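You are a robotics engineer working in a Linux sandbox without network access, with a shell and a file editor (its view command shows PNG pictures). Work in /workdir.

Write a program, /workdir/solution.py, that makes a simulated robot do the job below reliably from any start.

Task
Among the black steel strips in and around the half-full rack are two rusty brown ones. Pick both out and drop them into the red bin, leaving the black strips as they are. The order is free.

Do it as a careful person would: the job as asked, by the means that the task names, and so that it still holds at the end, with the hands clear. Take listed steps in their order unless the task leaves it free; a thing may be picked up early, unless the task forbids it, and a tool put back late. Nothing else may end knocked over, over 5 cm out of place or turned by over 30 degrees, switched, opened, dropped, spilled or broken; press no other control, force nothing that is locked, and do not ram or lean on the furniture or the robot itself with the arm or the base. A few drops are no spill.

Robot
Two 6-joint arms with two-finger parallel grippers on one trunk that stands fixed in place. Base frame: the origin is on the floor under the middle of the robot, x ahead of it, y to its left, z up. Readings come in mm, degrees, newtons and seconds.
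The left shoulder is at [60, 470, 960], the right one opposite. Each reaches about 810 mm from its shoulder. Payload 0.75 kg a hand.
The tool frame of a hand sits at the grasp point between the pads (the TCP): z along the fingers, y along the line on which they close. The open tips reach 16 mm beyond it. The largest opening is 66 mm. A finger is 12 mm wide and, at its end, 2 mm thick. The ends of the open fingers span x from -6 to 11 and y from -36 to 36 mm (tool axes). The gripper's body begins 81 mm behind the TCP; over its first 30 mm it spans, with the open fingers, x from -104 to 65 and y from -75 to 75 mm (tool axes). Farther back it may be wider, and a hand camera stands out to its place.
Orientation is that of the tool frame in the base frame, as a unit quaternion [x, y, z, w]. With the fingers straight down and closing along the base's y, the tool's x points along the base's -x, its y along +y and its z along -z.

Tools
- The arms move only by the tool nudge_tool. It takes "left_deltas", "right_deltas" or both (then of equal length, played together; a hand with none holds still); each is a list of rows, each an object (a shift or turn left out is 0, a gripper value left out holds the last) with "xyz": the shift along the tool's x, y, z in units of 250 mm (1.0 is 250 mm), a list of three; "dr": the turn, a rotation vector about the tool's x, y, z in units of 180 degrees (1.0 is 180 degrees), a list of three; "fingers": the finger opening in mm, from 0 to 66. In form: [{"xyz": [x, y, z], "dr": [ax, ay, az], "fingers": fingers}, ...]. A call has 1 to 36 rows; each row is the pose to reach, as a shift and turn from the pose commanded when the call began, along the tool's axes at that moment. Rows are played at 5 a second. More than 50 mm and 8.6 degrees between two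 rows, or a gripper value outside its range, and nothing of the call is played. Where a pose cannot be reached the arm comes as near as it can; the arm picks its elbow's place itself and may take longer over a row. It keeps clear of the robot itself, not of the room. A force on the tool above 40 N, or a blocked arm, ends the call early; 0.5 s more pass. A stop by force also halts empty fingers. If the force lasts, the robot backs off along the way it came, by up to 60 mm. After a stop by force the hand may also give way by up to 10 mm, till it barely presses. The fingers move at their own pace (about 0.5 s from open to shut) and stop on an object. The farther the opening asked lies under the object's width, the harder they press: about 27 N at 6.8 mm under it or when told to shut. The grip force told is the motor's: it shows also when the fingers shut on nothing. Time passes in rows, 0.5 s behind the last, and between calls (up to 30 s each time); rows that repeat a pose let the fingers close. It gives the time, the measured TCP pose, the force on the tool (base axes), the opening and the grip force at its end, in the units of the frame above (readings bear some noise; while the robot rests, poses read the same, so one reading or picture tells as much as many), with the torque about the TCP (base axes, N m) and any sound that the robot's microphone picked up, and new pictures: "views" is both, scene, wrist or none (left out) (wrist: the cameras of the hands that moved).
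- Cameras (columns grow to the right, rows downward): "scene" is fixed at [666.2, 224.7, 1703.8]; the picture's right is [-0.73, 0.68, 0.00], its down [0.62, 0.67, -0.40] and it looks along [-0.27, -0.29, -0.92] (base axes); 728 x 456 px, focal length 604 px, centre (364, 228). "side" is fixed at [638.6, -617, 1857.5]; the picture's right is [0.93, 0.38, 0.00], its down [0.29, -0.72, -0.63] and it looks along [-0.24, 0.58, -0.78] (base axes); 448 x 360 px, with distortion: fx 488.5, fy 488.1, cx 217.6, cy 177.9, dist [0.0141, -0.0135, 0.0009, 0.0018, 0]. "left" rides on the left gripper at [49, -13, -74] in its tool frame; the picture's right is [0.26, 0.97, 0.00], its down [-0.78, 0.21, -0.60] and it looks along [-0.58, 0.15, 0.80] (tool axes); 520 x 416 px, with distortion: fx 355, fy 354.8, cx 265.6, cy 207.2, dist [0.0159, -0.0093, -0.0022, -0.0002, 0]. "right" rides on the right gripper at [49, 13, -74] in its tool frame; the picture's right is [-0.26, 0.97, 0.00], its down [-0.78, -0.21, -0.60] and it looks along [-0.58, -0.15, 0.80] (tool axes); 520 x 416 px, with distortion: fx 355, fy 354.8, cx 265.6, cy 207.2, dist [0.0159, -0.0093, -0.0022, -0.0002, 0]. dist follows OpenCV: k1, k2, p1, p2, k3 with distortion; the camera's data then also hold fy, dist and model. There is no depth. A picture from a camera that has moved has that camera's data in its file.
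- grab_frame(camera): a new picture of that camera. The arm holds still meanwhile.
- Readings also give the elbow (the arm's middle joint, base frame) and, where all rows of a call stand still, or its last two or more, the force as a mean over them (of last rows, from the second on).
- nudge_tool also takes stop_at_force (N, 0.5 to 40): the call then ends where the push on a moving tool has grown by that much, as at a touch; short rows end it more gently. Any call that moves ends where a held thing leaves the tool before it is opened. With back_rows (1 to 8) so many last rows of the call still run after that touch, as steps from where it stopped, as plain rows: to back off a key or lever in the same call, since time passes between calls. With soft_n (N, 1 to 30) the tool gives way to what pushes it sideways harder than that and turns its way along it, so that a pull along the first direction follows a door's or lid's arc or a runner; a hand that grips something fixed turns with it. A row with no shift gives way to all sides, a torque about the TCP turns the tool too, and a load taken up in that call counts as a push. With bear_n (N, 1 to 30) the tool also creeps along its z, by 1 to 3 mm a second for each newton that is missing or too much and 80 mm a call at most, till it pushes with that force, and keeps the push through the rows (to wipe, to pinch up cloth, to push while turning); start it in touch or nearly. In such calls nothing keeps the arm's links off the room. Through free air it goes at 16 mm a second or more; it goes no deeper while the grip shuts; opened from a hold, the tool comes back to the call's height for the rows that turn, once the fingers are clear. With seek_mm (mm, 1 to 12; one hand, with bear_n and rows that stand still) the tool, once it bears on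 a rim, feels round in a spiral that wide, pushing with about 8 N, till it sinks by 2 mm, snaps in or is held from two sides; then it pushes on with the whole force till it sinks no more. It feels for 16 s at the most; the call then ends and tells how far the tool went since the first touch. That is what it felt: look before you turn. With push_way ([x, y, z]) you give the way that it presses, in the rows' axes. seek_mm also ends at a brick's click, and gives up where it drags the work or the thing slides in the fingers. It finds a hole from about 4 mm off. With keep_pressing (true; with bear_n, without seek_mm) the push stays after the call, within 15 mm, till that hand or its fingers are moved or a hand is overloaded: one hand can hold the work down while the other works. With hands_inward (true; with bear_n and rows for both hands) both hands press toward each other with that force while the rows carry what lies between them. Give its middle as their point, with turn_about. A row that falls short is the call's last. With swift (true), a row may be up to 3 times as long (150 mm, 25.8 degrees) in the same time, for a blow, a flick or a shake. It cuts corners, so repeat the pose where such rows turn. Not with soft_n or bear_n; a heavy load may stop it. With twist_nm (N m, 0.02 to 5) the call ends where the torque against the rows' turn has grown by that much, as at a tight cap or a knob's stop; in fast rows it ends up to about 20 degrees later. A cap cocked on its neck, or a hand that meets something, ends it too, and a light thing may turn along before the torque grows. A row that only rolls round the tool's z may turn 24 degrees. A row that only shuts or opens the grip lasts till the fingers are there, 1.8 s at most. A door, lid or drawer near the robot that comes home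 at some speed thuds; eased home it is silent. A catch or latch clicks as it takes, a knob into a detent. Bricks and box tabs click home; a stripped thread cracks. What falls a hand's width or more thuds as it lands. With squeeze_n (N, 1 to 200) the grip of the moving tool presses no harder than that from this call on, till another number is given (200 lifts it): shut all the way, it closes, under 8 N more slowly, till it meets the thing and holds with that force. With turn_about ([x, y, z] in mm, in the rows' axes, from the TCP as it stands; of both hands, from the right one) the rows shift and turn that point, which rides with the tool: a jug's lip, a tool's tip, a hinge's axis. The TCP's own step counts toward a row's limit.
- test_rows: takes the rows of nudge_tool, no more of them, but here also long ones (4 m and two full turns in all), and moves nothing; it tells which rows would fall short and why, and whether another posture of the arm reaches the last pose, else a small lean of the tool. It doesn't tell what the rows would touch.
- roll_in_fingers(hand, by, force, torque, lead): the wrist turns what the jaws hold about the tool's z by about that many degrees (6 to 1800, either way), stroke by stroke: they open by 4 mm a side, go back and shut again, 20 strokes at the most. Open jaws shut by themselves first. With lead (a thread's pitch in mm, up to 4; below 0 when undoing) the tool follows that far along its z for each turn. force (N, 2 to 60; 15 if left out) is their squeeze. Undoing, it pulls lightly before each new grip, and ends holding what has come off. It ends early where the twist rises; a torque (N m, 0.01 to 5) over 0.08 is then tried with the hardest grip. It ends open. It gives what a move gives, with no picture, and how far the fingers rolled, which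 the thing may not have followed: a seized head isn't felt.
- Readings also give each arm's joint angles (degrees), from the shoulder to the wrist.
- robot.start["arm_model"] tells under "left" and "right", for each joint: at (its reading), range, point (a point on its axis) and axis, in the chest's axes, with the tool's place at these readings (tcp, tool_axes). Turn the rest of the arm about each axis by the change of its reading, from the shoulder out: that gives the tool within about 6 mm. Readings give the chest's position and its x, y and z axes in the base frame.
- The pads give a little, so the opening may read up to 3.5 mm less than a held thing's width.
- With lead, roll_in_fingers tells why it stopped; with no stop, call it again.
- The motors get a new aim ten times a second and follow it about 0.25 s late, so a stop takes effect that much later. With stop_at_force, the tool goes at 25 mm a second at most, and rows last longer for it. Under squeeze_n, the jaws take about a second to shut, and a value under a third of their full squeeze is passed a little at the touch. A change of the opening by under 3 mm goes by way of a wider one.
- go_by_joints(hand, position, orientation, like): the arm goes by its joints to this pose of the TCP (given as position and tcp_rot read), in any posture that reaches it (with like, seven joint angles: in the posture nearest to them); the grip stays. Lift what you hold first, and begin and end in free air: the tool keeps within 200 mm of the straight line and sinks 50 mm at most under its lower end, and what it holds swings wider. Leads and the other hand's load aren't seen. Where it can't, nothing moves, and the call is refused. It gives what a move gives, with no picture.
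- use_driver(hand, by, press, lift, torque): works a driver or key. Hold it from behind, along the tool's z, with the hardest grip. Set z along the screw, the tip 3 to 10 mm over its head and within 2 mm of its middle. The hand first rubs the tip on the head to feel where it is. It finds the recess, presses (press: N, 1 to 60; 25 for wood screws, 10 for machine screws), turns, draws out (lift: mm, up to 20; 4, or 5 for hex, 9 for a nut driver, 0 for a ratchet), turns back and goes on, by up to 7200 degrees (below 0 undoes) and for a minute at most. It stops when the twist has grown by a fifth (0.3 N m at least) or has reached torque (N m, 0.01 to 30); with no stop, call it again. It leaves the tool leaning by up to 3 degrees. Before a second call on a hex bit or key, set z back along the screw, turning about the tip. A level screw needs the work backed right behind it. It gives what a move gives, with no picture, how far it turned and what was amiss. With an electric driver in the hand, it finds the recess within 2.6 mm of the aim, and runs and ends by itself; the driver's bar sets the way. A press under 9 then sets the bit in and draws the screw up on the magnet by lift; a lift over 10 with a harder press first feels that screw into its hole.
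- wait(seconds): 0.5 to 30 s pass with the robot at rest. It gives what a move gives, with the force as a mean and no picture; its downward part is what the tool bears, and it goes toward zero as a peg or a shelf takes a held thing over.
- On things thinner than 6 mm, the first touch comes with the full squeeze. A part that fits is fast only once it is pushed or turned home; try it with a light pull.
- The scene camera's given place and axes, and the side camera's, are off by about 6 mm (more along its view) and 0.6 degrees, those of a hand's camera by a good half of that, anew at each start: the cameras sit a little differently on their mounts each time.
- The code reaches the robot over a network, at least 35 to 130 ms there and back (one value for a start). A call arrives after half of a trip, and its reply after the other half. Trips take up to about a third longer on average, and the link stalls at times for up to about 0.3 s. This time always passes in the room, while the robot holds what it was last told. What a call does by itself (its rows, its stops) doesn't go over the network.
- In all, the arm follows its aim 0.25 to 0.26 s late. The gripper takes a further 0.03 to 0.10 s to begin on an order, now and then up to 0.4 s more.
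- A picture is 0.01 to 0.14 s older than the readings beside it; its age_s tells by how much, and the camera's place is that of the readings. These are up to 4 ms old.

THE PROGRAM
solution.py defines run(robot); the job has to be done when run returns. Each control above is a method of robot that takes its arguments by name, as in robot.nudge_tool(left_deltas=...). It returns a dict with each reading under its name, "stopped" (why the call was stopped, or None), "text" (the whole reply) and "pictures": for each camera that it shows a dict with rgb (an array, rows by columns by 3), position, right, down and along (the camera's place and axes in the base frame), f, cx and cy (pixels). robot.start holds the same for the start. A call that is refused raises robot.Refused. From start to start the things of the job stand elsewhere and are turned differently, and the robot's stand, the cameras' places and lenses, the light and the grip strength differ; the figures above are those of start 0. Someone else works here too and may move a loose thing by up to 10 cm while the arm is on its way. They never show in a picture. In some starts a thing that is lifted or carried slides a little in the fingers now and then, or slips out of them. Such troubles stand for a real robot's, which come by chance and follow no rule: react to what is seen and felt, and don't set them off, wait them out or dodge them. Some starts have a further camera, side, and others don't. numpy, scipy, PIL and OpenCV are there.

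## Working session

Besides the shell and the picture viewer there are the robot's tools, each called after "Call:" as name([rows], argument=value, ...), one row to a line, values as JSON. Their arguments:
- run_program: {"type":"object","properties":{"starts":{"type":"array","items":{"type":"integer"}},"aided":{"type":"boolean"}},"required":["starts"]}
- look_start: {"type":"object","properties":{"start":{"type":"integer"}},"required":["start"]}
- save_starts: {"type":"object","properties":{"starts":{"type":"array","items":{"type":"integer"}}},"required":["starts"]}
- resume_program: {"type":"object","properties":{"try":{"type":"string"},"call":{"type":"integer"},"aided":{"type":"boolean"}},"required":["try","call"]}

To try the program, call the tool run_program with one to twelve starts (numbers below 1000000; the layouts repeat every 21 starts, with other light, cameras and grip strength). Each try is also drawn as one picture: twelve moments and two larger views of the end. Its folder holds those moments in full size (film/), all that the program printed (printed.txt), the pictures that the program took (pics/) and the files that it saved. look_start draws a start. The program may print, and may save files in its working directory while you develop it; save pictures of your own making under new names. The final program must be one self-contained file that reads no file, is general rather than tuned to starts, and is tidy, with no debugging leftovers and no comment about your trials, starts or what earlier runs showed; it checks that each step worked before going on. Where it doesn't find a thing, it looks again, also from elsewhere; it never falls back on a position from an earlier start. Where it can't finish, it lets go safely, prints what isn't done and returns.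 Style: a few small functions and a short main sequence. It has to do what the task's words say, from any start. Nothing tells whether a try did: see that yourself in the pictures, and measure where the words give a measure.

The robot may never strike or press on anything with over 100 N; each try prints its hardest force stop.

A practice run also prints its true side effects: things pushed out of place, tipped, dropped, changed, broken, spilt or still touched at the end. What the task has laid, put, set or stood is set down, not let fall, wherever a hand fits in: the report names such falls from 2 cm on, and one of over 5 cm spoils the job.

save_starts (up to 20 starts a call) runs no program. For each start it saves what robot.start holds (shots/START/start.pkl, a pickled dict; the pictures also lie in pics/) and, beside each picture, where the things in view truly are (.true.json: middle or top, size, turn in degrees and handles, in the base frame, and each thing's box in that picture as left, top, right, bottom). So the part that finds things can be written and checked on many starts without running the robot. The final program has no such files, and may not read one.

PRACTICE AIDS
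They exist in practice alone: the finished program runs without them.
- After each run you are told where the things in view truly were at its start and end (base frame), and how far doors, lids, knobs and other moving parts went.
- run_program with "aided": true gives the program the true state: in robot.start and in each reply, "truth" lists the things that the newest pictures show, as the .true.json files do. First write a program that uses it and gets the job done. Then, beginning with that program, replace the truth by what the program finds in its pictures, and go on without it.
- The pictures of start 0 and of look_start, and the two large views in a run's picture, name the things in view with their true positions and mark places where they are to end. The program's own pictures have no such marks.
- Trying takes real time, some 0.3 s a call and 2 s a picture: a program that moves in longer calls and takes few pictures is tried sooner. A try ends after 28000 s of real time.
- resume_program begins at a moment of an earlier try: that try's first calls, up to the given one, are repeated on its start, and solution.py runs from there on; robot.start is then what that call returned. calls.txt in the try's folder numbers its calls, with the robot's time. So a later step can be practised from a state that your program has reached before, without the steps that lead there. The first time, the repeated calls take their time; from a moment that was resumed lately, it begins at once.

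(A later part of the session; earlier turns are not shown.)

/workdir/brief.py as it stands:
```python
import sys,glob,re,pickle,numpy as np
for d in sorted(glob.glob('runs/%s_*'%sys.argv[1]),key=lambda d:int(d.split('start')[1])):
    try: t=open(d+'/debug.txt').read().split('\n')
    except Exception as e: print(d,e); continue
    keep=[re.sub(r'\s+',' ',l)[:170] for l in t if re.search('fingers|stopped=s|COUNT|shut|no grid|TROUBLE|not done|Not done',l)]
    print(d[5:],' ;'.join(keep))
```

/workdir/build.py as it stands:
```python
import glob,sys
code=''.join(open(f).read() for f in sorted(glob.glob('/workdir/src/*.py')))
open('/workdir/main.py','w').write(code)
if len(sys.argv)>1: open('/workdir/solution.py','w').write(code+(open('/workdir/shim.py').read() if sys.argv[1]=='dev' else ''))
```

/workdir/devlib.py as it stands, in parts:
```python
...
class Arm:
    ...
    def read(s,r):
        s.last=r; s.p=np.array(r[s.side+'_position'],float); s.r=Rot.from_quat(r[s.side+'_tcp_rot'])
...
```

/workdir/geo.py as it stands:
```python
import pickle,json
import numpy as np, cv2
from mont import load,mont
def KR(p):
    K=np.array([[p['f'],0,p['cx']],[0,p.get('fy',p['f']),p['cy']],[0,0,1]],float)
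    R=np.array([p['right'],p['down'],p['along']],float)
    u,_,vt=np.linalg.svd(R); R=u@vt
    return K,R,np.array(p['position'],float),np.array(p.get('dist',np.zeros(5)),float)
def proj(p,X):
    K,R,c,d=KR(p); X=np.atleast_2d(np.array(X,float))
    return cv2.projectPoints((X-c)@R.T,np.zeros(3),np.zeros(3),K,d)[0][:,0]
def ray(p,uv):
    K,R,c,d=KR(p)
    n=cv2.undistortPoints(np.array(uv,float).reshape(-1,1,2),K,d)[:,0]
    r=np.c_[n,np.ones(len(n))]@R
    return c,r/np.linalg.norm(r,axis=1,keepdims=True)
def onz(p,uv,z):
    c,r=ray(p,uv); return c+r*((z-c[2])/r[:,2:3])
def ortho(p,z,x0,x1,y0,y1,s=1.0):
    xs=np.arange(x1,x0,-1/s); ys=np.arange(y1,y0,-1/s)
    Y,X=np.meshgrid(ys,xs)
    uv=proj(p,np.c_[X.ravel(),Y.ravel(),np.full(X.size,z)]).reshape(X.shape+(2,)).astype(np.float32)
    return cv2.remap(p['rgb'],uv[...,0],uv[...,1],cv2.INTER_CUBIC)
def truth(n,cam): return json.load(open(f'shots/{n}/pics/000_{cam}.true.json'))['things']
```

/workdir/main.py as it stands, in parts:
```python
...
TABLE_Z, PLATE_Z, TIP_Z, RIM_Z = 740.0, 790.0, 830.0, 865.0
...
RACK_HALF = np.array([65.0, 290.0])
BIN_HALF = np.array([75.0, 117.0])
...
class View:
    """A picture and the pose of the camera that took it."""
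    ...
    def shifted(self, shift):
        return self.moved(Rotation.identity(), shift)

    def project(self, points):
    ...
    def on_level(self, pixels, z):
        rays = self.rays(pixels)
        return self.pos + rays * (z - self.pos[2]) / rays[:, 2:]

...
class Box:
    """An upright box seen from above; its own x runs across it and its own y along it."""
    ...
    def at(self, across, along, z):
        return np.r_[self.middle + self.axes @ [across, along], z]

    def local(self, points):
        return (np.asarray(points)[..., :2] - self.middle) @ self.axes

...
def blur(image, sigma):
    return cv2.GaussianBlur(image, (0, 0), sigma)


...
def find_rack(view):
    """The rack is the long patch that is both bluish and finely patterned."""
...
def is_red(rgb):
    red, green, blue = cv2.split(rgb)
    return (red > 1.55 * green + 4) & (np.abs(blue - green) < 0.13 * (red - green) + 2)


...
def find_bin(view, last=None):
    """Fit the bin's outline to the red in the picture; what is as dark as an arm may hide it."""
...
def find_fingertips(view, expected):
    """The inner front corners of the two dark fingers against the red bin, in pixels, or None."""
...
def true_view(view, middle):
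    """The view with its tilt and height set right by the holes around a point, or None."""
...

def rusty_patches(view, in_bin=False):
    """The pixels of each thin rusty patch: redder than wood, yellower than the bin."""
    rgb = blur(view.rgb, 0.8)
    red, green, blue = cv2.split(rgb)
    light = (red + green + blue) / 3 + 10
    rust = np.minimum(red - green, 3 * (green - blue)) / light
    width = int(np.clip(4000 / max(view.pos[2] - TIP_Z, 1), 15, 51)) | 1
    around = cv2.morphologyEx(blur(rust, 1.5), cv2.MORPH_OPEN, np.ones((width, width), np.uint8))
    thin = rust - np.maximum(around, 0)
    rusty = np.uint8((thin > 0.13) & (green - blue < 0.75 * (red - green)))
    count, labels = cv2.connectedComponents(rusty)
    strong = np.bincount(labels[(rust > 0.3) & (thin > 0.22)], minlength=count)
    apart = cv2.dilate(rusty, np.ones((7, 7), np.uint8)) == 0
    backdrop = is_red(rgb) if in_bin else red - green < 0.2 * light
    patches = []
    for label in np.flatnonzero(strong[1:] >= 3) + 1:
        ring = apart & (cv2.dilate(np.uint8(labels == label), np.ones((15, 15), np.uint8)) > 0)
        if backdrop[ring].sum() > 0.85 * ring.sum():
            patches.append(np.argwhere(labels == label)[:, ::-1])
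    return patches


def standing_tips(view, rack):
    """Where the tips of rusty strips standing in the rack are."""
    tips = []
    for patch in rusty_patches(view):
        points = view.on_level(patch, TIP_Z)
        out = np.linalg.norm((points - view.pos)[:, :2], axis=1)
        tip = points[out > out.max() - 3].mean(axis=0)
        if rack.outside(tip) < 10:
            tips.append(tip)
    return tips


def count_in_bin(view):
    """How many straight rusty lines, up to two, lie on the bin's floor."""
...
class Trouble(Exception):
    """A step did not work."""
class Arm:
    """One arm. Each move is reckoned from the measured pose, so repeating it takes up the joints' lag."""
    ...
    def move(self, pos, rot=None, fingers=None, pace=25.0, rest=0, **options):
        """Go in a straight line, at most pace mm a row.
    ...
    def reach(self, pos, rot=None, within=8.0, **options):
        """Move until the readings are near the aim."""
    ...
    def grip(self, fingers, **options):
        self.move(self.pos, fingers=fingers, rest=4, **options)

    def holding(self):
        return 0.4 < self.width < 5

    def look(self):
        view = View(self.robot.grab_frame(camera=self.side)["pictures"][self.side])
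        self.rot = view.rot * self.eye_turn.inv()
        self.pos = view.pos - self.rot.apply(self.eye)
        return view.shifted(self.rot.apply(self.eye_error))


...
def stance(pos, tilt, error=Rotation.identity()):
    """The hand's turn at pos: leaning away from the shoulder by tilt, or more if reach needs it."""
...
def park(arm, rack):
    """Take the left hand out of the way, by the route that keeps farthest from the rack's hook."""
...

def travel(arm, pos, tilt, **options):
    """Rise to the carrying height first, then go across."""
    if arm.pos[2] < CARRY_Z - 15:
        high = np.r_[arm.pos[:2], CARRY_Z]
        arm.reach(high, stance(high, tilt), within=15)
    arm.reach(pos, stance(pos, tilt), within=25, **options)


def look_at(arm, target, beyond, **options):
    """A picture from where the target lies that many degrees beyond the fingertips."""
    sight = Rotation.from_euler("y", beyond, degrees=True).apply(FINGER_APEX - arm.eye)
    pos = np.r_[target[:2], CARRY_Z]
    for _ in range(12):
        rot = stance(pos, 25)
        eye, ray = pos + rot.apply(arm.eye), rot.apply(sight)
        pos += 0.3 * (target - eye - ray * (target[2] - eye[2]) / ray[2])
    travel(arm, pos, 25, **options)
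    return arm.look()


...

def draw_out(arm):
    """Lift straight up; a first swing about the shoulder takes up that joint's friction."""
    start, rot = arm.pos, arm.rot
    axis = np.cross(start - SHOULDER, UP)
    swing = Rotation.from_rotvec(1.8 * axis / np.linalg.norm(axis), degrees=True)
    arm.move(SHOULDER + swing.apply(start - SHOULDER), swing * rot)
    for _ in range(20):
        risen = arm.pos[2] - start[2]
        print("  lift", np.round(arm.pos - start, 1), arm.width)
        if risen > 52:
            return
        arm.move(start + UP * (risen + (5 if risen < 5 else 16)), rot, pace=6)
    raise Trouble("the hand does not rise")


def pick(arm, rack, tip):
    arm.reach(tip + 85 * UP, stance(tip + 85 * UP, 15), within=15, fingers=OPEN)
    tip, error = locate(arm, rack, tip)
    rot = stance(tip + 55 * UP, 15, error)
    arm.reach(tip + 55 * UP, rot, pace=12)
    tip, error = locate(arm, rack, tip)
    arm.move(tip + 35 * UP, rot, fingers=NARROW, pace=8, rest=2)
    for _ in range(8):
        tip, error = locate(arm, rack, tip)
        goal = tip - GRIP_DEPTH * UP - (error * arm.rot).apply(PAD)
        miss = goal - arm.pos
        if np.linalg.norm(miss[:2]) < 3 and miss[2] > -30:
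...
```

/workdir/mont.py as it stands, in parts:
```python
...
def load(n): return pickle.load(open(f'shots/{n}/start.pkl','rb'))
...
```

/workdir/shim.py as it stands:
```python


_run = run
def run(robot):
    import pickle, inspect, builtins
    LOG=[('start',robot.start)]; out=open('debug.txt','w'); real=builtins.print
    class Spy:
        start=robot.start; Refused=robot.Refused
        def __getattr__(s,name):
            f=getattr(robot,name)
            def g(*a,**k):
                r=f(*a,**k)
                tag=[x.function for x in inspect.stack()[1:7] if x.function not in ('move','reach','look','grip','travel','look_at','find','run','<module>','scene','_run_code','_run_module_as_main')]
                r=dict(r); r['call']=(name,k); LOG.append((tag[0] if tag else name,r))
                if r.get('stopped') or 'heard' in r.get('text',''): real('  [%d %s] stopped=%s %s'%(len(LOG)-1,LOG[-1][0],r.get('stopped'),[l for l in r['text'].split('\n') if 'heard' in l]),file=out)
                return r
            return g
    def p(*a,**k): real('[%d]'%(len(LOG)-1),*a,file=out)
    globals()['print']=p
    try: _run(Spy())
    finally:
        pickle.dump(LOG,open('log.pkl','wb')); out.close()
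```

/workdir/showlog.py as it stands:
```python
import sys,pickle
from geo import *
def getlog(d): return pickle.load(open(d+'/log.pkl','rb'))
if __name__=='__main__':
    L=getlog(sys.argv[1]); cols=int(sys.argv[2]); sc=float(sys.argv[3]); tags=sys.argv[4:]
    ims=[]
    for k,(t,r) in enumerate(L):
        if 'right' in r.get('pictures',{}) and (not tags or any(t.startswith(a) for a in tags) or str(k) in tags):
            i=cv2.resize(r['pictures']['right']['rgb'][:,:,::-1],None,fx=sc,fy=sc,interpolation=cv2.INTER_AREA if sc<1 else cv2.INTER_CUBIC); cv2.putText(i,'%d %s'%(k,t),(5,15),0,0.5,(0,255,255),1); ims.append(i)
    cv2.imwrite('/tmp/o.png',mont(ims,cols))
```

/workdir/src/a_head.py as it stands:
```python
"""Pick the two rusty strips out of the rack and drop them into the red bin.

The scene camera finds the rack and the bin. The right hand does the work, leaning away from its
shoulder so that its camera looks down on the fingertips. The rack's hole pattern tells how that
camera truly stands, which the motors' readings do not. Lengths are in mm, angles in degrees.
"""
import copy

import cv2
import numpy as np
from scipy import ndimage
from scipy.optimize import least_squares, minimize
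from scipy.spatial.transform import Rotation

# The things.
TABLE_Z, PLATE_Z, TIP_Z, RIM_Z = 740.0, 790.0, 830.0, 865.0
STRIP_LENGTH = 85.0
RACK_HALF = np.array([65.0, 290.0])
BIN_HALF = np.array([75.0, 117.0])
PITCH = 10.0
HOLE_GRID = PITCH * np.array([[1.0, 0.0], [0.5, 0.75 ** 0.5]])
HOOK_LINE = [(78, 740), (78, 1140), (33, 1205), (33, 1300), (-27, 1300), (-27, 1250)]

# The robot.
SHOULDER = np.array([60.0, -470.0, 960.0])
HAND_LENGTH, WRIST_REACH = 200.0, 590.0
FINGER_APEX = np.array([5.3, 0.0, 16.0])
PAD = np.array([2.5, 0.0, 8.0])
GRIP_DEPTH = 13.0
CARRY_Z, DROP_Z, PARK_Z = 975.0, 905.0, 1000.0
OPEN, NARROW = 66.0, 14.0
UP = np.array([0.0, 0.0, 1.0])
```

```bash
cd /workdir && cat > t_drop.py <<'E'
from main import *
from showlog import getlog
import glob,sys
for d in sorted(sum((glob.glob('runs/%s_*'%a) for a in sys.argv[1:]),[])):
    L=getlog(d); prev=None; out=[]; hand=None; scene=None
    for k,(t,r) in enumerate(L):
        if t=='sight_fingertips' and 'scene' in r.get('pictures',{}): scene=find_bin(View(r['pictures']['scene']))
        if t=='sight_fingertips' and 'right' in r.get('pictures',{}): hand=find_bin(View(r['pictures']['right']),scene); tb=[x for x in r['truth'] if x['name']=='reject bin'][0]
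        if 'right_position' not in r: continue
        if r['right_width']>20 and prev and prev['right_width']<5 and t=='deliver':
            P=np.array(prev['right_position']); R=Rotation.from_quat(prev['right_tcp_rot'])
            b=[x for x in prev['truth'] if x['name']=='reject bin'][0]; B=Box(*b['centre'][:2],b['yaw'],BIN_HALF)
            s=min([np.array(x['centre']) for x in prev['truth'] if x['name']=='rusty strip'],key=lambda c:np.linalg.norm(c-P))
            out.append((np.round(B.local(s)).tolist(),np.round((s-P)[:2]).tolist()))
        prev=r
    T=np.array(tb['centre'][:2])
    print(d[5:],'scene',np.round(scene.middle-T),'hand',hand and np.round(hand.middle-T),hand and round(hand.yaw-scene.yaw),out[:2])
E
python3 t_drop.py 009 011
```

```text
009_start10 scene [ 2. -0.] hand [-3.  6.] 1 [([4.0, 3.0], [10.0, 19.0]), ([2.0, 2.0], [7.0, 15.0])]
009_start12 scene [3. 1.] hand [0. 1.] 0 [([-21.0, -13.0], [5.0, 26.0]), ([-18.0, -13.0], [6.0, 28.0])]
009_start13 scene [-7.  4.] hand [-4. 28.] 0 [([4.0, 10.0], [8.0, 6.0]), ([-0.0, 14.0], [6.0, 2.0])]
009_start4 scene [4. 3.] hand [-0. 17.] 4 [([21.0, 16.0], [10.0, 15.0]), ([20.0, 16.0], [10.0, 15.0])]
009_start5 scene [-7.  3.] hand [-6.  3.] 3 [([-3.0, 13.0], [3.0, 10.0]), ([1.0, 11.0], [3.0, 9.0])]
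009_start7 scene [-5.  3.] hand [ 3. 10.] 1 [([-13.0, 0.0], [10.0, 19.0]), ([-15.0, -3.0], [8.0, 17.0])]
009_start8 scene [-15.  30.] hand [ 8. 12.] 1 [([-30.0, 8.0], [10.0, 18.0]), ([-30.0, 11.0], [11.0, 19.0])]
009_start9 scene [ 8. 12.] hand [-3. 24.] -37 [([20.0, 23.0], [7.0, 11.0]), ([21.0, 26.0], [8.0, 13.0])]
011_start14 scene [-21.   0.] hand [ 14. -38.] 0 [([0.0, 16.0], [16.0, 18.0]), ([1.0, 18.0], [15.0, 18.0])]
011_start15 scene [4. 5.] hand [4. 2.] 1 [([-5.0, -15.0], [17.0, 19.0]), ([-6.0, -18.0], [15.0, 16.0])]
011_start16 scene [  1. -10.] hand [-20.  26.] 0 [([14.0, 9.0], [8.0, 20.0])]
011_start17 scene [4. 0.] hand [ 5. -4.] 1 [([-1.0, 2.0], [12.0, 24.0])]
011_start18 scene [2. 4.] hand [-10.  12.] -25 [([6.0, 33.0], [12.0, 24.0]), ([5.0, 26.0], [11.0, 20.0])]
011_start20 scene [-4. -3.] hand [1. 4.] 2 [([16.0, 16.0], [14.0, 19.0]), ([11.0, 17.0], [14.0, 19.0])]
011_start21 scene [7. 8.] hand [ 0. 16.] 0 [([34.0, -16.0], [18.0, 28.0]), ([-6.0, -34.0], [14.0, 21.0])]
011_start22 scene [-0. -7.] hand [-7.  3.] -42 [([4.0, 12.0], [5.0, 20.0]), ([6.0, 13.0], [5.0, 19.0])]
011_start23 scene [ 8. 12.] hand [-0. 15.] 1 [([12.0, 22.0], [13.0, 20.0])]
011_start24 scene [3. 5.] hand [ 3. 15.] 2 [([13.0, 22.0], [9.0, 12.0]), ([11.0, 18.0], [8.0, 11.0])]
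```

```bash
cd /workdir && python3 - <<'E'
s=open('src/b_see.py').read()
a=s.index('def rusty_patches'); b=s.index('def standing_tips')
s=s[:a]+'''def rusty_patches(view, in_bin=False):
    """The pixels of each thin rusty patch: redder than wood, yellower than the bin."""
    rgb = blur(view.rgb, 1.3 if in_bin else 0.8)
    red, green, blue = cv2.split(rgb)
    light = (red + green + blue) / 3 + 10
    rust = np.minimum(red - green, 3 * (green - blue)) / light
    width = int(np.clip(4000 / max(view.pos[2] - TIP_Z, 1), 15, 51)) | 1
    around = cv2.morphologyEx(blur(rust, 1.5), cv2.MORPH_OPEN, np.ones((width, width), np.uint8))
    thin = rust - np.maximum(around, 0)
    rusty = (thin > 0.13) & (green - blue < 0.75 * (red - green))
    grown = cv2.dilate(np.uint8(rusty), np.ones((7, 7), np.uint8))
    count, labels = cv2.connectedComponents(grown)
    strong = np.bincount(labels[rusty & (thin > 0.2) & (red > 30)], minlength=count)
    backdrop = is_red(rgb) & (red > 40) if in_bin else red - green < 0.2 * light
    patches = []
    for label in np.flatnonzero(strong >= 3):
        ring = (cv2.dilate(np.uint8(labels == label), np.ones((9, 9), np.uint8)) > 0) & (grown == 0)
        if backdrop[ring].sum() > 0.85 * ring.sum():
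            patches.append(np.argwhere(rusty & (labels == label))[:, ::-1])
    return patches


'''+s[b:]
open('src/b_see.py','w').write(s)
E
python3 build.py; cat > t_eval.py <<'E'
from main import *
import pickle,sys
D=pickle.load(open('/tmp/D.pkl','rb'))
miss=[];false=[];cnt=[];n=0
for e in D:
    v=View(e['pic']); S=[t for t in e['truth'] if t['name']=='rusty strip']
    if e['tag'] in('survey','locate'):
        st=[t for t in S if t['centre'][2]>780 and t['centre'][0]<400]
        if not st: continue
        c=np.array(st[0]['centre']); A=c if c[1]>20 else c+[-3,130,0]
        tips=standing_tips(v,Box(A[0]+8,A[1]+100,0,RACK_HALF+25))
        for t in st:
            p=v.project([*t['centre'][:2],830])[0]
            if (p>[170,30]).all() and (p<[360,386]).all() and e['w']>30 or (e['w']<30 and np.linalg.norm(p-[260,200])<110):
                n+=1; d=[np.linalg.norm(x[:2]-t['centre'][:2]) for x in tips]
                if sum(x<35 for x in d)!=1: miss.append((e['run'],e['k'],np.round(d).tolist()))
        for x in tips:
            if min(np.linalg.norm(x[:2]-t['centre'][:2]) for t in st)>35: false.append((e['run'],e['k'],np.round(x[:2]).tolist()))
    elif e['w']>30 and e['tag'] in('deliver','grab_frame','sight_fingertips'):
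        true=sum(t['centre'][0]>420 for t in S); c=count_in_bin(v); cnt.append(c==true)
        if c!=true: print('count',e['run'],e['k'],c,true)
print(n,'miss',miss,'\nfalse',false,np.mean(cnt),len(cnt))
E
python3 t_eval.py
```

```text
count 011_start14 72 1 2
253 miss [('011_start16', 8, [137.0]), ('011_start16', 39, []), ('011_start16', 41, [])] 
false [('006_start11', 8, [387.0, 108.0]), ('006_start11', 16, [384.0, 137.0]), ('006_start3', 7, [269.0, -161.0]), ('006_start3', 9, [251.0, -84.0]), ('006_start3', 13, [268.0, -73.0]), ('006_start3', 15, [262.0, -73.0]), ('006_start3', 17, [267.0, -72.0]), ('006_start3', 40, [247.0, -57.0]), ('006_start3', 42, [256.0, -59.0]), ('006_start3', 44, [266.0, -28.0]), ('006_start3', 46, [271.0, -23.0]), ('006_start3', 48, [278.0, -13.0]), ('006_start4', 39, [401.0, 13.0]), ('007_start1', 15, [257.0, -33.0]), ('007_start1', 17, [263.0, -35.0]), ('007_start1', 17, [262.0, -69.0]), ('007_start1', 19, [274.0, -34.0]), ('007_start1', 19, [273.0, -65.0]), ('007_start1', 43, [262.0, -75.0]), ('007_start1', 47, [269.0, -3.0]), ('007_start1', 49, [274.0, 8.0]), ('007_start1', 51, [283.0, 25.0]), ('007_start11', 8, [386.0, 108.0]), ('007_start11', 13, [250.0, 26.0]), ('007_start11', 15, [252.0, 24.0]), ('007_start11', 17, [256.0, 24.0]), ('007_start11', 19, [265.0, 25.0]), ('007_start11', 19, [267.0, -10.0]), ('007_start11', 43, [269.0, -15.0]), ('007_start11', 45, [272.0, 30.0]), ('007_start11', 49, [269.0, 68.0]), ('007_start2', 12, [237.0, -17.0]), ('007_start2', 14, [240.0, -18.0]), ('007_start2', 16, [243.0, -19.0]), ('007_start2', 18, [249.0, -20.0]), ('007_start2', 45, [256.0, 22.0]), ('007_start2', 47, [257.0, 21.0]), ('007_start4', 12, [237.0, -14.0]), ('007_start4', 18, [250.0, -23.0]), ('007_start4', 39, [401.0, 12.0]), ('007_start4',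 41, [264.0, -51.0]), ('007_start4', 47, [385.0, 98.0]), ('007_start4', 47, [259.0, 3.0]), ('007_start4', 49, [260.0, 3.0]), ('007_start6', 13, [231.0, 32.0]), ('007_start6', 19, [248.0, 24.0]), ('007_start6', 44, [255.0, 5.0]), ('007_start6', 46, [259.0, 14.0]), ('007_start6', 48, [252.0, 50.0]), ('007_start6', 50, [254.0, 50.0]), ('009_start10', 9, [387.0, 120.0]), ('009_start10', 14, [238.0, 31.0]), ('009_start10', 43, [388.0, 132.0]), ('009_start10', 46, [260.0, 2.0]), ('009_start10', 48, [263.0, 30.0]), ('009_start10', 50, [257.0, 66.0]), ('009_start10', 50, [265.0, 47.0]), ('009_start12', 9, [305.0, -91.0]), ('009_start12', 9, [280.0, -91.0]), ('009_start12', 14, [301.0, -24.0]), ('009_start12', 16, [294.0, -29.0]), ('009_start12', 18, [298.0, -30.0]), ('009_start12', 46, [305.0, -70.0]), ('009_start12', 50, [308.0, 9.0]), ('009_start12', 52, [316.0, 8.0]), ('009_start13', 14, [235.0, -60.0]), ('009_start13', 16, [240.0, -65.0]), ('009_start13', 18, [242.0, -68.0]), ('009_start13', 50, [249.0, -22.0]), ('009_start4', 9, [393.0, 65.0]), ('009_start4', 14, [237.0, -15.0]), ('009_start4', 44, [392.0, 75.0]), ('009_start4', 44, [394.0, 63.0]), ('009_start4', 47, [264.0, -48.0]), ('009_start4', 52, [257.0, 5.0]), ('009_start4', 54, [260.0, 4.0]), ('009_start4', 56, [262.0, 5.0]), ('009_start5', 9, [390.0, 0.0]), ('009_start5', 11, [225.0, -18.0]), ('009_start5', 14, [234.0, -19.0]), ('009_start5', 16, [240.0, -24.0]), ('009_start5', 18, [244.0, -26.0]), ('009_start5', 44, [392.0, 18.0]), ('009_start5', 47, [257.0, -60.0]), ('009_start5', 49, [261.0, -56.0]), ('009_start5', 51, [256.0, 2.0]), ('009_start5', 53, [259.0, 0.0]), ('009_start7', 12, [238.0, 37.0]), ('009_start7', 48, [259.0, 67.0]), ('009_start7', 50, [267.0, 71.0]), ('009_start8', 17, [240.0, -24.0]), ('009_start8',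 20, [244.0, -26.0]), ('009_start8', 52, [273.0, -49.0]), ('009_start8', 54, [274.0, -25.0]), ('009_start8', 56, [267.0, 2.0]), ('009_start8', 56, [276.0, -17.0]), ('009_start9', 8, [392.0, 13.0]), ('009_start9', 8, [403.0, -65.0]), ('009_start9', 15, [374.0, -155.0]), ('009_start9', 15, [251.0, -76.0]), ('009_start9', 15, [268.0, -138.0]), ('009_start9', 17, [255.0, -79.0]), ('009_start9', 41, [390.0, 43.0]), ('009_start9', 43, [266.0, -123.0]), ('009_start9', 45, [401.0, 28.0]), ('009_start9', 47, [384.0, -11.0]), ('011_start14', 14, [245.0, -20.0]), ('011_start14', 16, [248.0, -24.0]), ('011_start14', 18, [251.0, -27.0]), ('011_start14', 48, [262.0, 17.0]), ('011_start14', 50, [253.0, 1.0]), ('011_start15', 14, [244.0, 24.0]), ('011_start15', 18, [251.0, 21.0]), ('011_start15', 46, [245.0, 55.0]), ('011_start15', 48, [245.0, 60.0]), ('011_start15', 50, [264.0, 59.0]), ('011_start16', 13, [220.0, -39.0]), ('011_start17', 11, [240.0, -31.0]), ('011_start17', 14, [385.0, -104.0]), ('011_start17', 14, [247.0, -30.0]), ('011_start17', 16, [250.0, -34.0]), ('011_start17', 18, [255.0, -37.0]), ('011_start17', 18, [366.0, -99.0]), ('011_start18', 14, [241.0, 24.0]), ('011_start18', 43, [261.0, -7.0]), ('011_start18', 45, [264.0, 18.0]), ('011_start18', 47, [258.0, 58.0]), ('011_start18', 47, [268.0, 40.0]), ('011_start20', 9, [297.0, -136.0]), ('011_start20', 16, [305.0, -73.0]), ('011_start20', 16, [306.0, -136.0]), ('011_start20', 18, [301.0, -76.0]), ('011_start20', 18, [314.0, -134.0]), ('011_start20', 40, [317.0, -140.0]), ('011_start20', 40, [294.0, -139.0]), ('011_start20', 43, [290.0, -43.0]), ('011_start20', 45, [299.0, -72.0]), ('011_start20', 47, [302.0, -72.0]), ('011_start20', 49, [306.0, -55.0]), ('011_start21', 8, [440.0, 91.0]), ('011_start21', 15, [293.0, -17.0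]), ('011_start21', 15, [310.0, -78.0]), ('011_start21', 17, [297.0, -19.0]), ('011_start21', 17, [316.0, -77.0]), ('011_start21', 46, [439.0, 96.0]), ('011_start21', 49, [307.0, -48.0]), ('011_start22', 14, [246.0, -36.0]), ('011_start22', 16, [250.0, -40.0]), ('011_start22', 18, [255.0, -43.0]), ('011_start22', 44, [261.0, -85.0]), ('011_start22', 48, [265.0, -9.0]), ('011_start22', 50, [269.0, 2.0]), ('011_start24', 14, [262.0, -79.0]), ('011_start24', 16, [256.0, -84.0]), ('011_start24', 16, [275.0, -139.0]), ('011_start24', 18, [258.0, -85.0]), ('011_start24', 44, [257.0, -87.0]), ('011_start24', 46, [259.0, -75.0]), ('011_start24', 48, [273.0, -38.0])] 0.9855072463768116 69
```

```bash
cd /workdir && python3 - <<'E'
s=open('src/b_see.py').read()
s=s.replace("labels[rusty & (thin > 0.2) & (red > 30)]","labels[rusty & (thin > 0.22) & (rust > (0.24 if in_bin else 0.33))]")
open('src/b_see.py','w').write(s)
E
python3 build.py; sed -i "s/'\\\\nfalse',false,/'\\\\nfalse',len(false),false[:25],/" t_eval.py; python3 t_eval.py
```

```text
count 011_start14 72 1 2
253 miss [('011_start16', 8, [137.0]), ('011_start16', 39, []), ('011_start16', 41, [])] 
false 5 [('007_start11', 19, [265.0, 25.0]), ('009_start5', 11, [225.0, -18.0]), ('009_start5', 18, [244.0, -26.0]), ('009_start9', 13, [386.0, -150.0]), ('011_start21', 17, [297.0, -19.0])] 0.9855072463768116 69
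```

```bash
cd /workdir && cat > src/d_job.py <<'E'


# ---------------------------------------------------------------- the job

def find(arm, name, finder, *hints):
    """Look for a thing with each fixed camera; failing that, take the hand out of the view and look again."""
    for again in (False, True):
        if again:
            travel(arm, ASIDE, 25)
        for camera in ("scene", "side"):
            if camera in arm.robot.start["pictures"]:
                thing = finder(View(arm.robot.grab_frame(camera=camera)["pictures"][camera]), *hints)
                if thing is not None:
                    return thing
    raise Trouble(f"the {name} is not to be seen")


def sight_fingertips(arm):
    """Learn how the camera truly sits on the hand, from the fingertips seen against the bin."""
    target = find(arm, "bin", find_bin).at(0, 0, TIP_Z)
    for opening in (40, 40, 34, 28, 28):
        view = look_at(arm, target, 0, fingers=opening, rest=3)
        half = np.array([0, arm.width / 2, 0])
        corners = arm.pos + arm.rot.apply([FINGER_APEX - half, FINGER_APEX + half])
        pixels = find_fingertips(view, corners)
        if pixels is not None:
            fit = least_squares(lambda shift: (view.shifted(shift).project(corners) - pixels).ravel(), np.zeros(3))
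            print("fingers", np.round(arm.rot.inv().apply(fit.x), 1), np.round(fit.fun, 1))  #DBG
            if np.abs(fit.fun).max() < 2.5:
                arm.eye_error = arm.rot.inv().apply(fit.x)
                return
        red = np.argwhere(is_red(blur(view.rgb, 2.0)))[:, ::-1]
        if len(red) > 10000:
            target = view.on_level(np.median(red, axis=0), TIP_Z)[0]
        else:
            target = find(arm, "bin", find_bin).at(0, 0, TIP_Z)


def survey(arm, rack, tried):
    """The nearest rusty strip in the rack that has not been tried too often, or None."""
    for across, along in LOOKOUTS:
        view = look_at(arm, rack.at(across, along, TIP_Z), -8, fingers=OPEN)
        tips = [tip for tip in standing_tips(view, rack)
                if sum(np.linalg.norm(tip - other) < 30 for other in tried) < 3]
        print("survey", np.round(tips).tolist())  #DBG
        if tips:
            return min(tips, key=lambda tip: np.linalg.norm(tip - SHOULDER))
    return None


def locate(arm, rack, near, within):
    """The strip's tip in the frame of the arm's readings, and by how much the hand's turn is misread."""
    view = arm.look()
    true = true_view(view, near)
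    if true is None:  #DBG
        print("no grid")  #DBG
    true = true or view
    error = true.rot * view.rot.inv()
    offset = arm.pos - (true.pos + error.apply(arm.pos - view.pos))
    tips = [tip + offset for tip in standing_tips(true, rack)]
    tip = min(tips, key=lambda tip: np.linalg.norm(tip - near), default=None)
    if tip is None or np.linalg.norm((tip - near)[:2]) > within:
        raise Trouble("the strip is lost from sight")
    print("locate", np.round(tip, 1), np.round(tip - arm.pos, 1), np.round(error.as_rotvec(degrees=True), 1))  #DBG
    return tip, error


def hover(arm, rack, tip):
    """Bring the fingertips just over the strip, looking at each step. Returns the pose that grips it."""
    arm.reach(tip + 85 * UP, stance(tip + 85 * UP, 15), within=15, fingers=OPEN)
    tip, error = locate(arm, rack, tip, 45)
    rot = stance(tip + 55 * UP, 15, error)
    arm.reach(tip + 55 * UP, rot, pace=12)
    tip, error = locate(arm, rack, tip, 20)
    arm.move(tip + 35 * UP, rot, fingers=NARROW, pace=8, rest=2)
    for _ in range(8):
        tip, error = locate(arm, rack, tip, 12)
        goal = tip - GRIP_DEPTH * UP - (error * arm.rot).apply(PAD)
        if np.linalg.norm((goal - arm.pos)[:2]) < 3 and arm.pos[2] < goal[2] + 30:
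            return goal, rot
        arm.move(goal + 25 * UP, rot, pace=6, rest=1)
    raise Trouble("the hand does not settle over the strip")


def pick(arm, rack, tip):
    goal, rot = hover(arm, rack, tip)
    arm.reach(goal, rot, within=3, pace=6, rest=1)
    arm.grip(0)
    print("  shut", np.round(goal - arm.pos, 1), arm.width)  #DBG
    if not arm.holding():
        arm.grip(NARROW)
        raise Trouble("the fingers shut on nothing")
    draw_out(arm)
    if not arm.holding():
        raise Trouble("the strip is no longer felt in the fingers")


def drop_spot(bin_, z):
    """A place well inside the bin's mouth that the arm reaches with ease."""
    def cost(spot):
        away = spot - SHOULDER
        strip = spot + 20 * away / np.linalg.norm(away)
        return np.sum((bin_.local(strip) / BIN_HALF) ** 2) + (max(np.linalg.norm(away) - 720, 0) / 60) ** 2

    return min((bin_.at(across, along, z) for across in range(-45, 46, 5) for along in range(-85, 86, 5)), key=cost)


def deliver(arm):
    """Lower the strip into the bin's mouth, make sure that the bin is still there, and let go."""
    bin_ = find(arm, "bin", find_bin)
    for _ in range(4):
        high, low = drop_spot(bin_, CARRY_Z), drop_spot(bin_, DROP_Z)
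        travel(arm, high, 20)
        arm.reach(low, stance(high, 20), within=12)
        bin_ = find(arm, "bin", find_bin, bin_)
        print("bin", np.round(low), np.round(bin_.middle), arm.width)  #DBG
        if np.linalg.norm(drop_spot(bin_, DROP_Z) - arm.pos) < 30:
            arm.grip(30)
            return bin_
    raise Trouble("the hand does not get over the bin")


def move_strips(arm, tried):
    """Move strips to the bin until both are seen there or no more are found. Returns how many are in it."""
    drops = seen = 0
    for _ in range(8):
        try:
            if not arm.shut():
                rack = find(arm, "rack", find_rack)
                tip = survey(arm, rack, tried)
                if tip is None:
                    break
                tried.append(tip)
                pick(arm, rack, tip)
            bin_ = deliver(arm)
            drops += 1
            seen = count_in_bin(look_at(arm, bin_.at(0, 0, TABLE_Z), -10, fingers=OPEN))
            print("COUNT", seen)  #DBG
            if min(drops, seen) >= 2:
                break
        except (Trouble, arm.robot.Refused) as trouble:
            print(f"Trying again: {trouble}.")
    return min(drops, seen)


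def finish(arm, tried):
    """Leave the hand open and clear; a strip still in it goes back to where it was taken from."""
    if arm.holding() and tried:
        above = np.r_[tried[-1][:2], CARRY_Z]
        travel(arm, above, 15)
        arm.reach(tried[-1] + 50 * UP, stance(above, 15))
        arm.grip(NARROW)
    travel(arm, np.r_[arm.pos[:2], CARRY_Z], 25, fingers=OPEN)


def run(robot):
    arm, tried, done = Arm(robot, "right"), [], 0
    try:
        park(Arm(robot, "left"), find(arm, "rack", find_rack))
        sight_fingertips(arm)
        done = move_strips(arm, tried)
        finish(arm, tried)
    except (Trouble, robot.Refused) as trouble:
        print(f"Giving up: {trouble}.")
    print("Both rusty strips are in the bin." if done == 2 else
          f"Not done: {2 - done} of the two rusty strips not seen in the bin.")
E
python3 - <<'E'
s=open('src/c_move.py').read()
a=s.index('def travel'); b=s.index('def look_at')
s=s[:a]+'''def draw_out(arm):
    """Lift straight out of the rack; a first swing about the shoulder takes up that joint's friction."""
    start, rot = arm.pos, arm.rot
    axis = np.cross(start - SHOULDER, UP)
    swing = Rotation.from_rotvec(1.8 * axis / np.linalg.norm(axis), degrees=True)
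    arm.move(SHOULDER + swing.apply(start - SHOULDER), swing * rot)
    for _ in range(20):
        risen = arm.pos[2] - start[2]
        print("  lift", np.round(arm.pos - start, 1), arm.width)  #DBG
        if risen > 52:
            return
        arm.move(start + UP * (risen + (5 if risen < 5 else 16)), rot, pace=6)
    raise Trouble("the hand does not rise")


def travel(arm, pos, tilt, **options):
    """Rise to the carrying height first, then go across."""
    if arm.pos[2] < TIP_Z + 35:
        draw_out(arm)
    if arm.pos[2] < CARRY_Z - 15:
        high = np.r_[arm.pos[:2], CARRY_Z]
        arm.reach(high, stance(high, tilt), within=15)
    arm.reach(pos, stance(pos, tilt), within=25, **options)


'''+s[b:]
s=s.replace('''    def holding(self):
        return 0.4 < self.width < 5
''','''    def shut(self):
        return self.width < 6

    def holding(self):
        return self.shut() and self.width > 0.4
''')
open('src/c_move.py','w').write(s)
s=open('src/a_head.py').read()
s=s.replace('''OPEN, NARROW''','''ASIDE = np.array([300.0, -270.0, 1020.0])
LOOKOUTS = [(0, -200), (0, -260), (0, -145), (0, -90), (-40, -230), (30, -230), (30, -120), (-40, -120)]
OPEN, NARROW''')
open('src/a_head.py','w').write(s)
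open('build.py','w').write('''import glob,sys
code=''.join(open(f).read() for f in sorted(glob.glob('/workdir/src/*.py')))
open('/workdir/main.py','w').write(code)
if len(sys.argv)>1:
    if sys.argv[1]=='final': code=''.join(l for l in code.splitlines(True) if '#DBG' not in l)
    else: code+=''.join(open('/workdir/'+f).read() for f in sys.argv[2:])+open('/workdir/shim.py').read()
    open('/workdir/solution.py','w').write(code)
''')
E
sed -i "s/TROUBLE|not done|Not done/Trying|Giving|Not done|Both/" brief.py
python3 build.py dev; cat t_scene.py | head -30; python3 - <<'E'
from main import *
from geo import load,truth
import glob
for n in sorted(int(d[6:]) for d in glob.glob('shots/*')):
    try: s=load(n)
    except Exception: continue
    if 'side' in s['pictures']:
        a,b=[View(s['pictures'][c]) for c in('scene','side')]
        r0,r1,b0,b1=find_rack(a),find_rack(b),find_bin(a),find_bin(b)
        print(n,r1 and (np.round(r1.middle-r0.middle),r1.yaw-r0.yaw),b1 and np.round(b1.middle-b0.middle),end=' | ')
for p in ([520,-16,-5],[606,101,-8],[533,157,-7],[680,170,0],[620,-38,0]):
    B=Box(*p,BIN_HALF); q=drop_spot(B,905); print(p,np.round(B.local(q)),round(np.linalg.norm(q-SHOULDER)))
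E
```

```text
from main import *
import main,time
from geo import load,truth,mont
np.set_printoptions(precision=0,suppress=True)
sb=main.search_box; sc=[]
def spy(*a): r=sb(*a); sc.append(r[0]); return r
main.search_box=spy
for n in list(range(19))+[20,21,22,40,61]:
    s=load(n); T=truth(n,'scene')+truth(n,'right')+truth(n,'left')
    B=np.array(min([t['centre'] for t in T if t['name']=='rusty strip'],key=lambda c:c[1])); b=[t for t in T if t['name']=='reject bin'][0]
    o=''
    for cam in ('scene','side'):
        v=View(s['pictures'][cam]); t=time.time(); r=find_rack(v); k=find_bin(v)
        o+=' | rack %s %.2f bin %s'%(None if r is None else (r.middle-B[:2]-[5,230],r.yaw),sc[-2],None if k is None else (k.middle-b['centre'][:2],round((k.yaw-b['yaw']+90)%180-90)))
    print(n,o.replace('array',''),'%.1fs'%(time.time()-t))
0 (array([ 25., -15.]), 0) [  3. -11.] | 1 (array([ 25., -20.]), 0) [-1. -7.] | 2 (array([ 5., 20.]), 0) [ 0. 25.] | 3 (array([20., 10.]), 0) [-15.  -6.] | 4 (array([ 25., -15.]), 3) [6. 0.] | 5 (array([25., -5.]), -12) [-1. -3.] | 6 (array([15., -5.]), 0) [  2. -18.] | 7 (array([20., 15.]), -6) [11. -7.] | 8 (array([ 35., -50.]), 0) [ 18. -29.] | 9 (array([ 25., -15.]), 0) [ -9. -17.] | 10 (array([ 10., -10.]), 0) [-12.  -7.] | 11 (array([15., -5.]), -6) [-18.  -3.] | 12 (array([35.,  0.]), 0) [-1.  0.] | 13 (array([ 5., -5.]), -15) [-2. -6.] | 14 (array([30., 35.]), 0) [19.  5.] | 15 (array([ 5., 35.]), 0) [ 6. 66.] | 16 (array([25., 10.]), 0) [-4. 16.] | 17 (array([10., 25.]), 0) [-18.   7.] | 18 (array([ 25., -10.]), 0) [ -7. -11.] | 20 (array([45.,  0.]), -3) [3. 1.] | 21 (array([20.,  0.]), 0) [-5. -6.] | 22 (array([10., -5.]), 0) [-6.  9.] | 40 (array([  5., -20.]), 0) [ -8. -10.] | 61 (array([ 5., 25.]), -6) [9. 5.] | [520, -16, -5] [-15.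 -15.] 628
[606, 101, -8] [-25. -55.] 733
[533, 157, -7] [-20. -55.] 730
[680, 170, 0] [-45. -85.] 801
[620, -38, 0] [-15. -10.] 691
```

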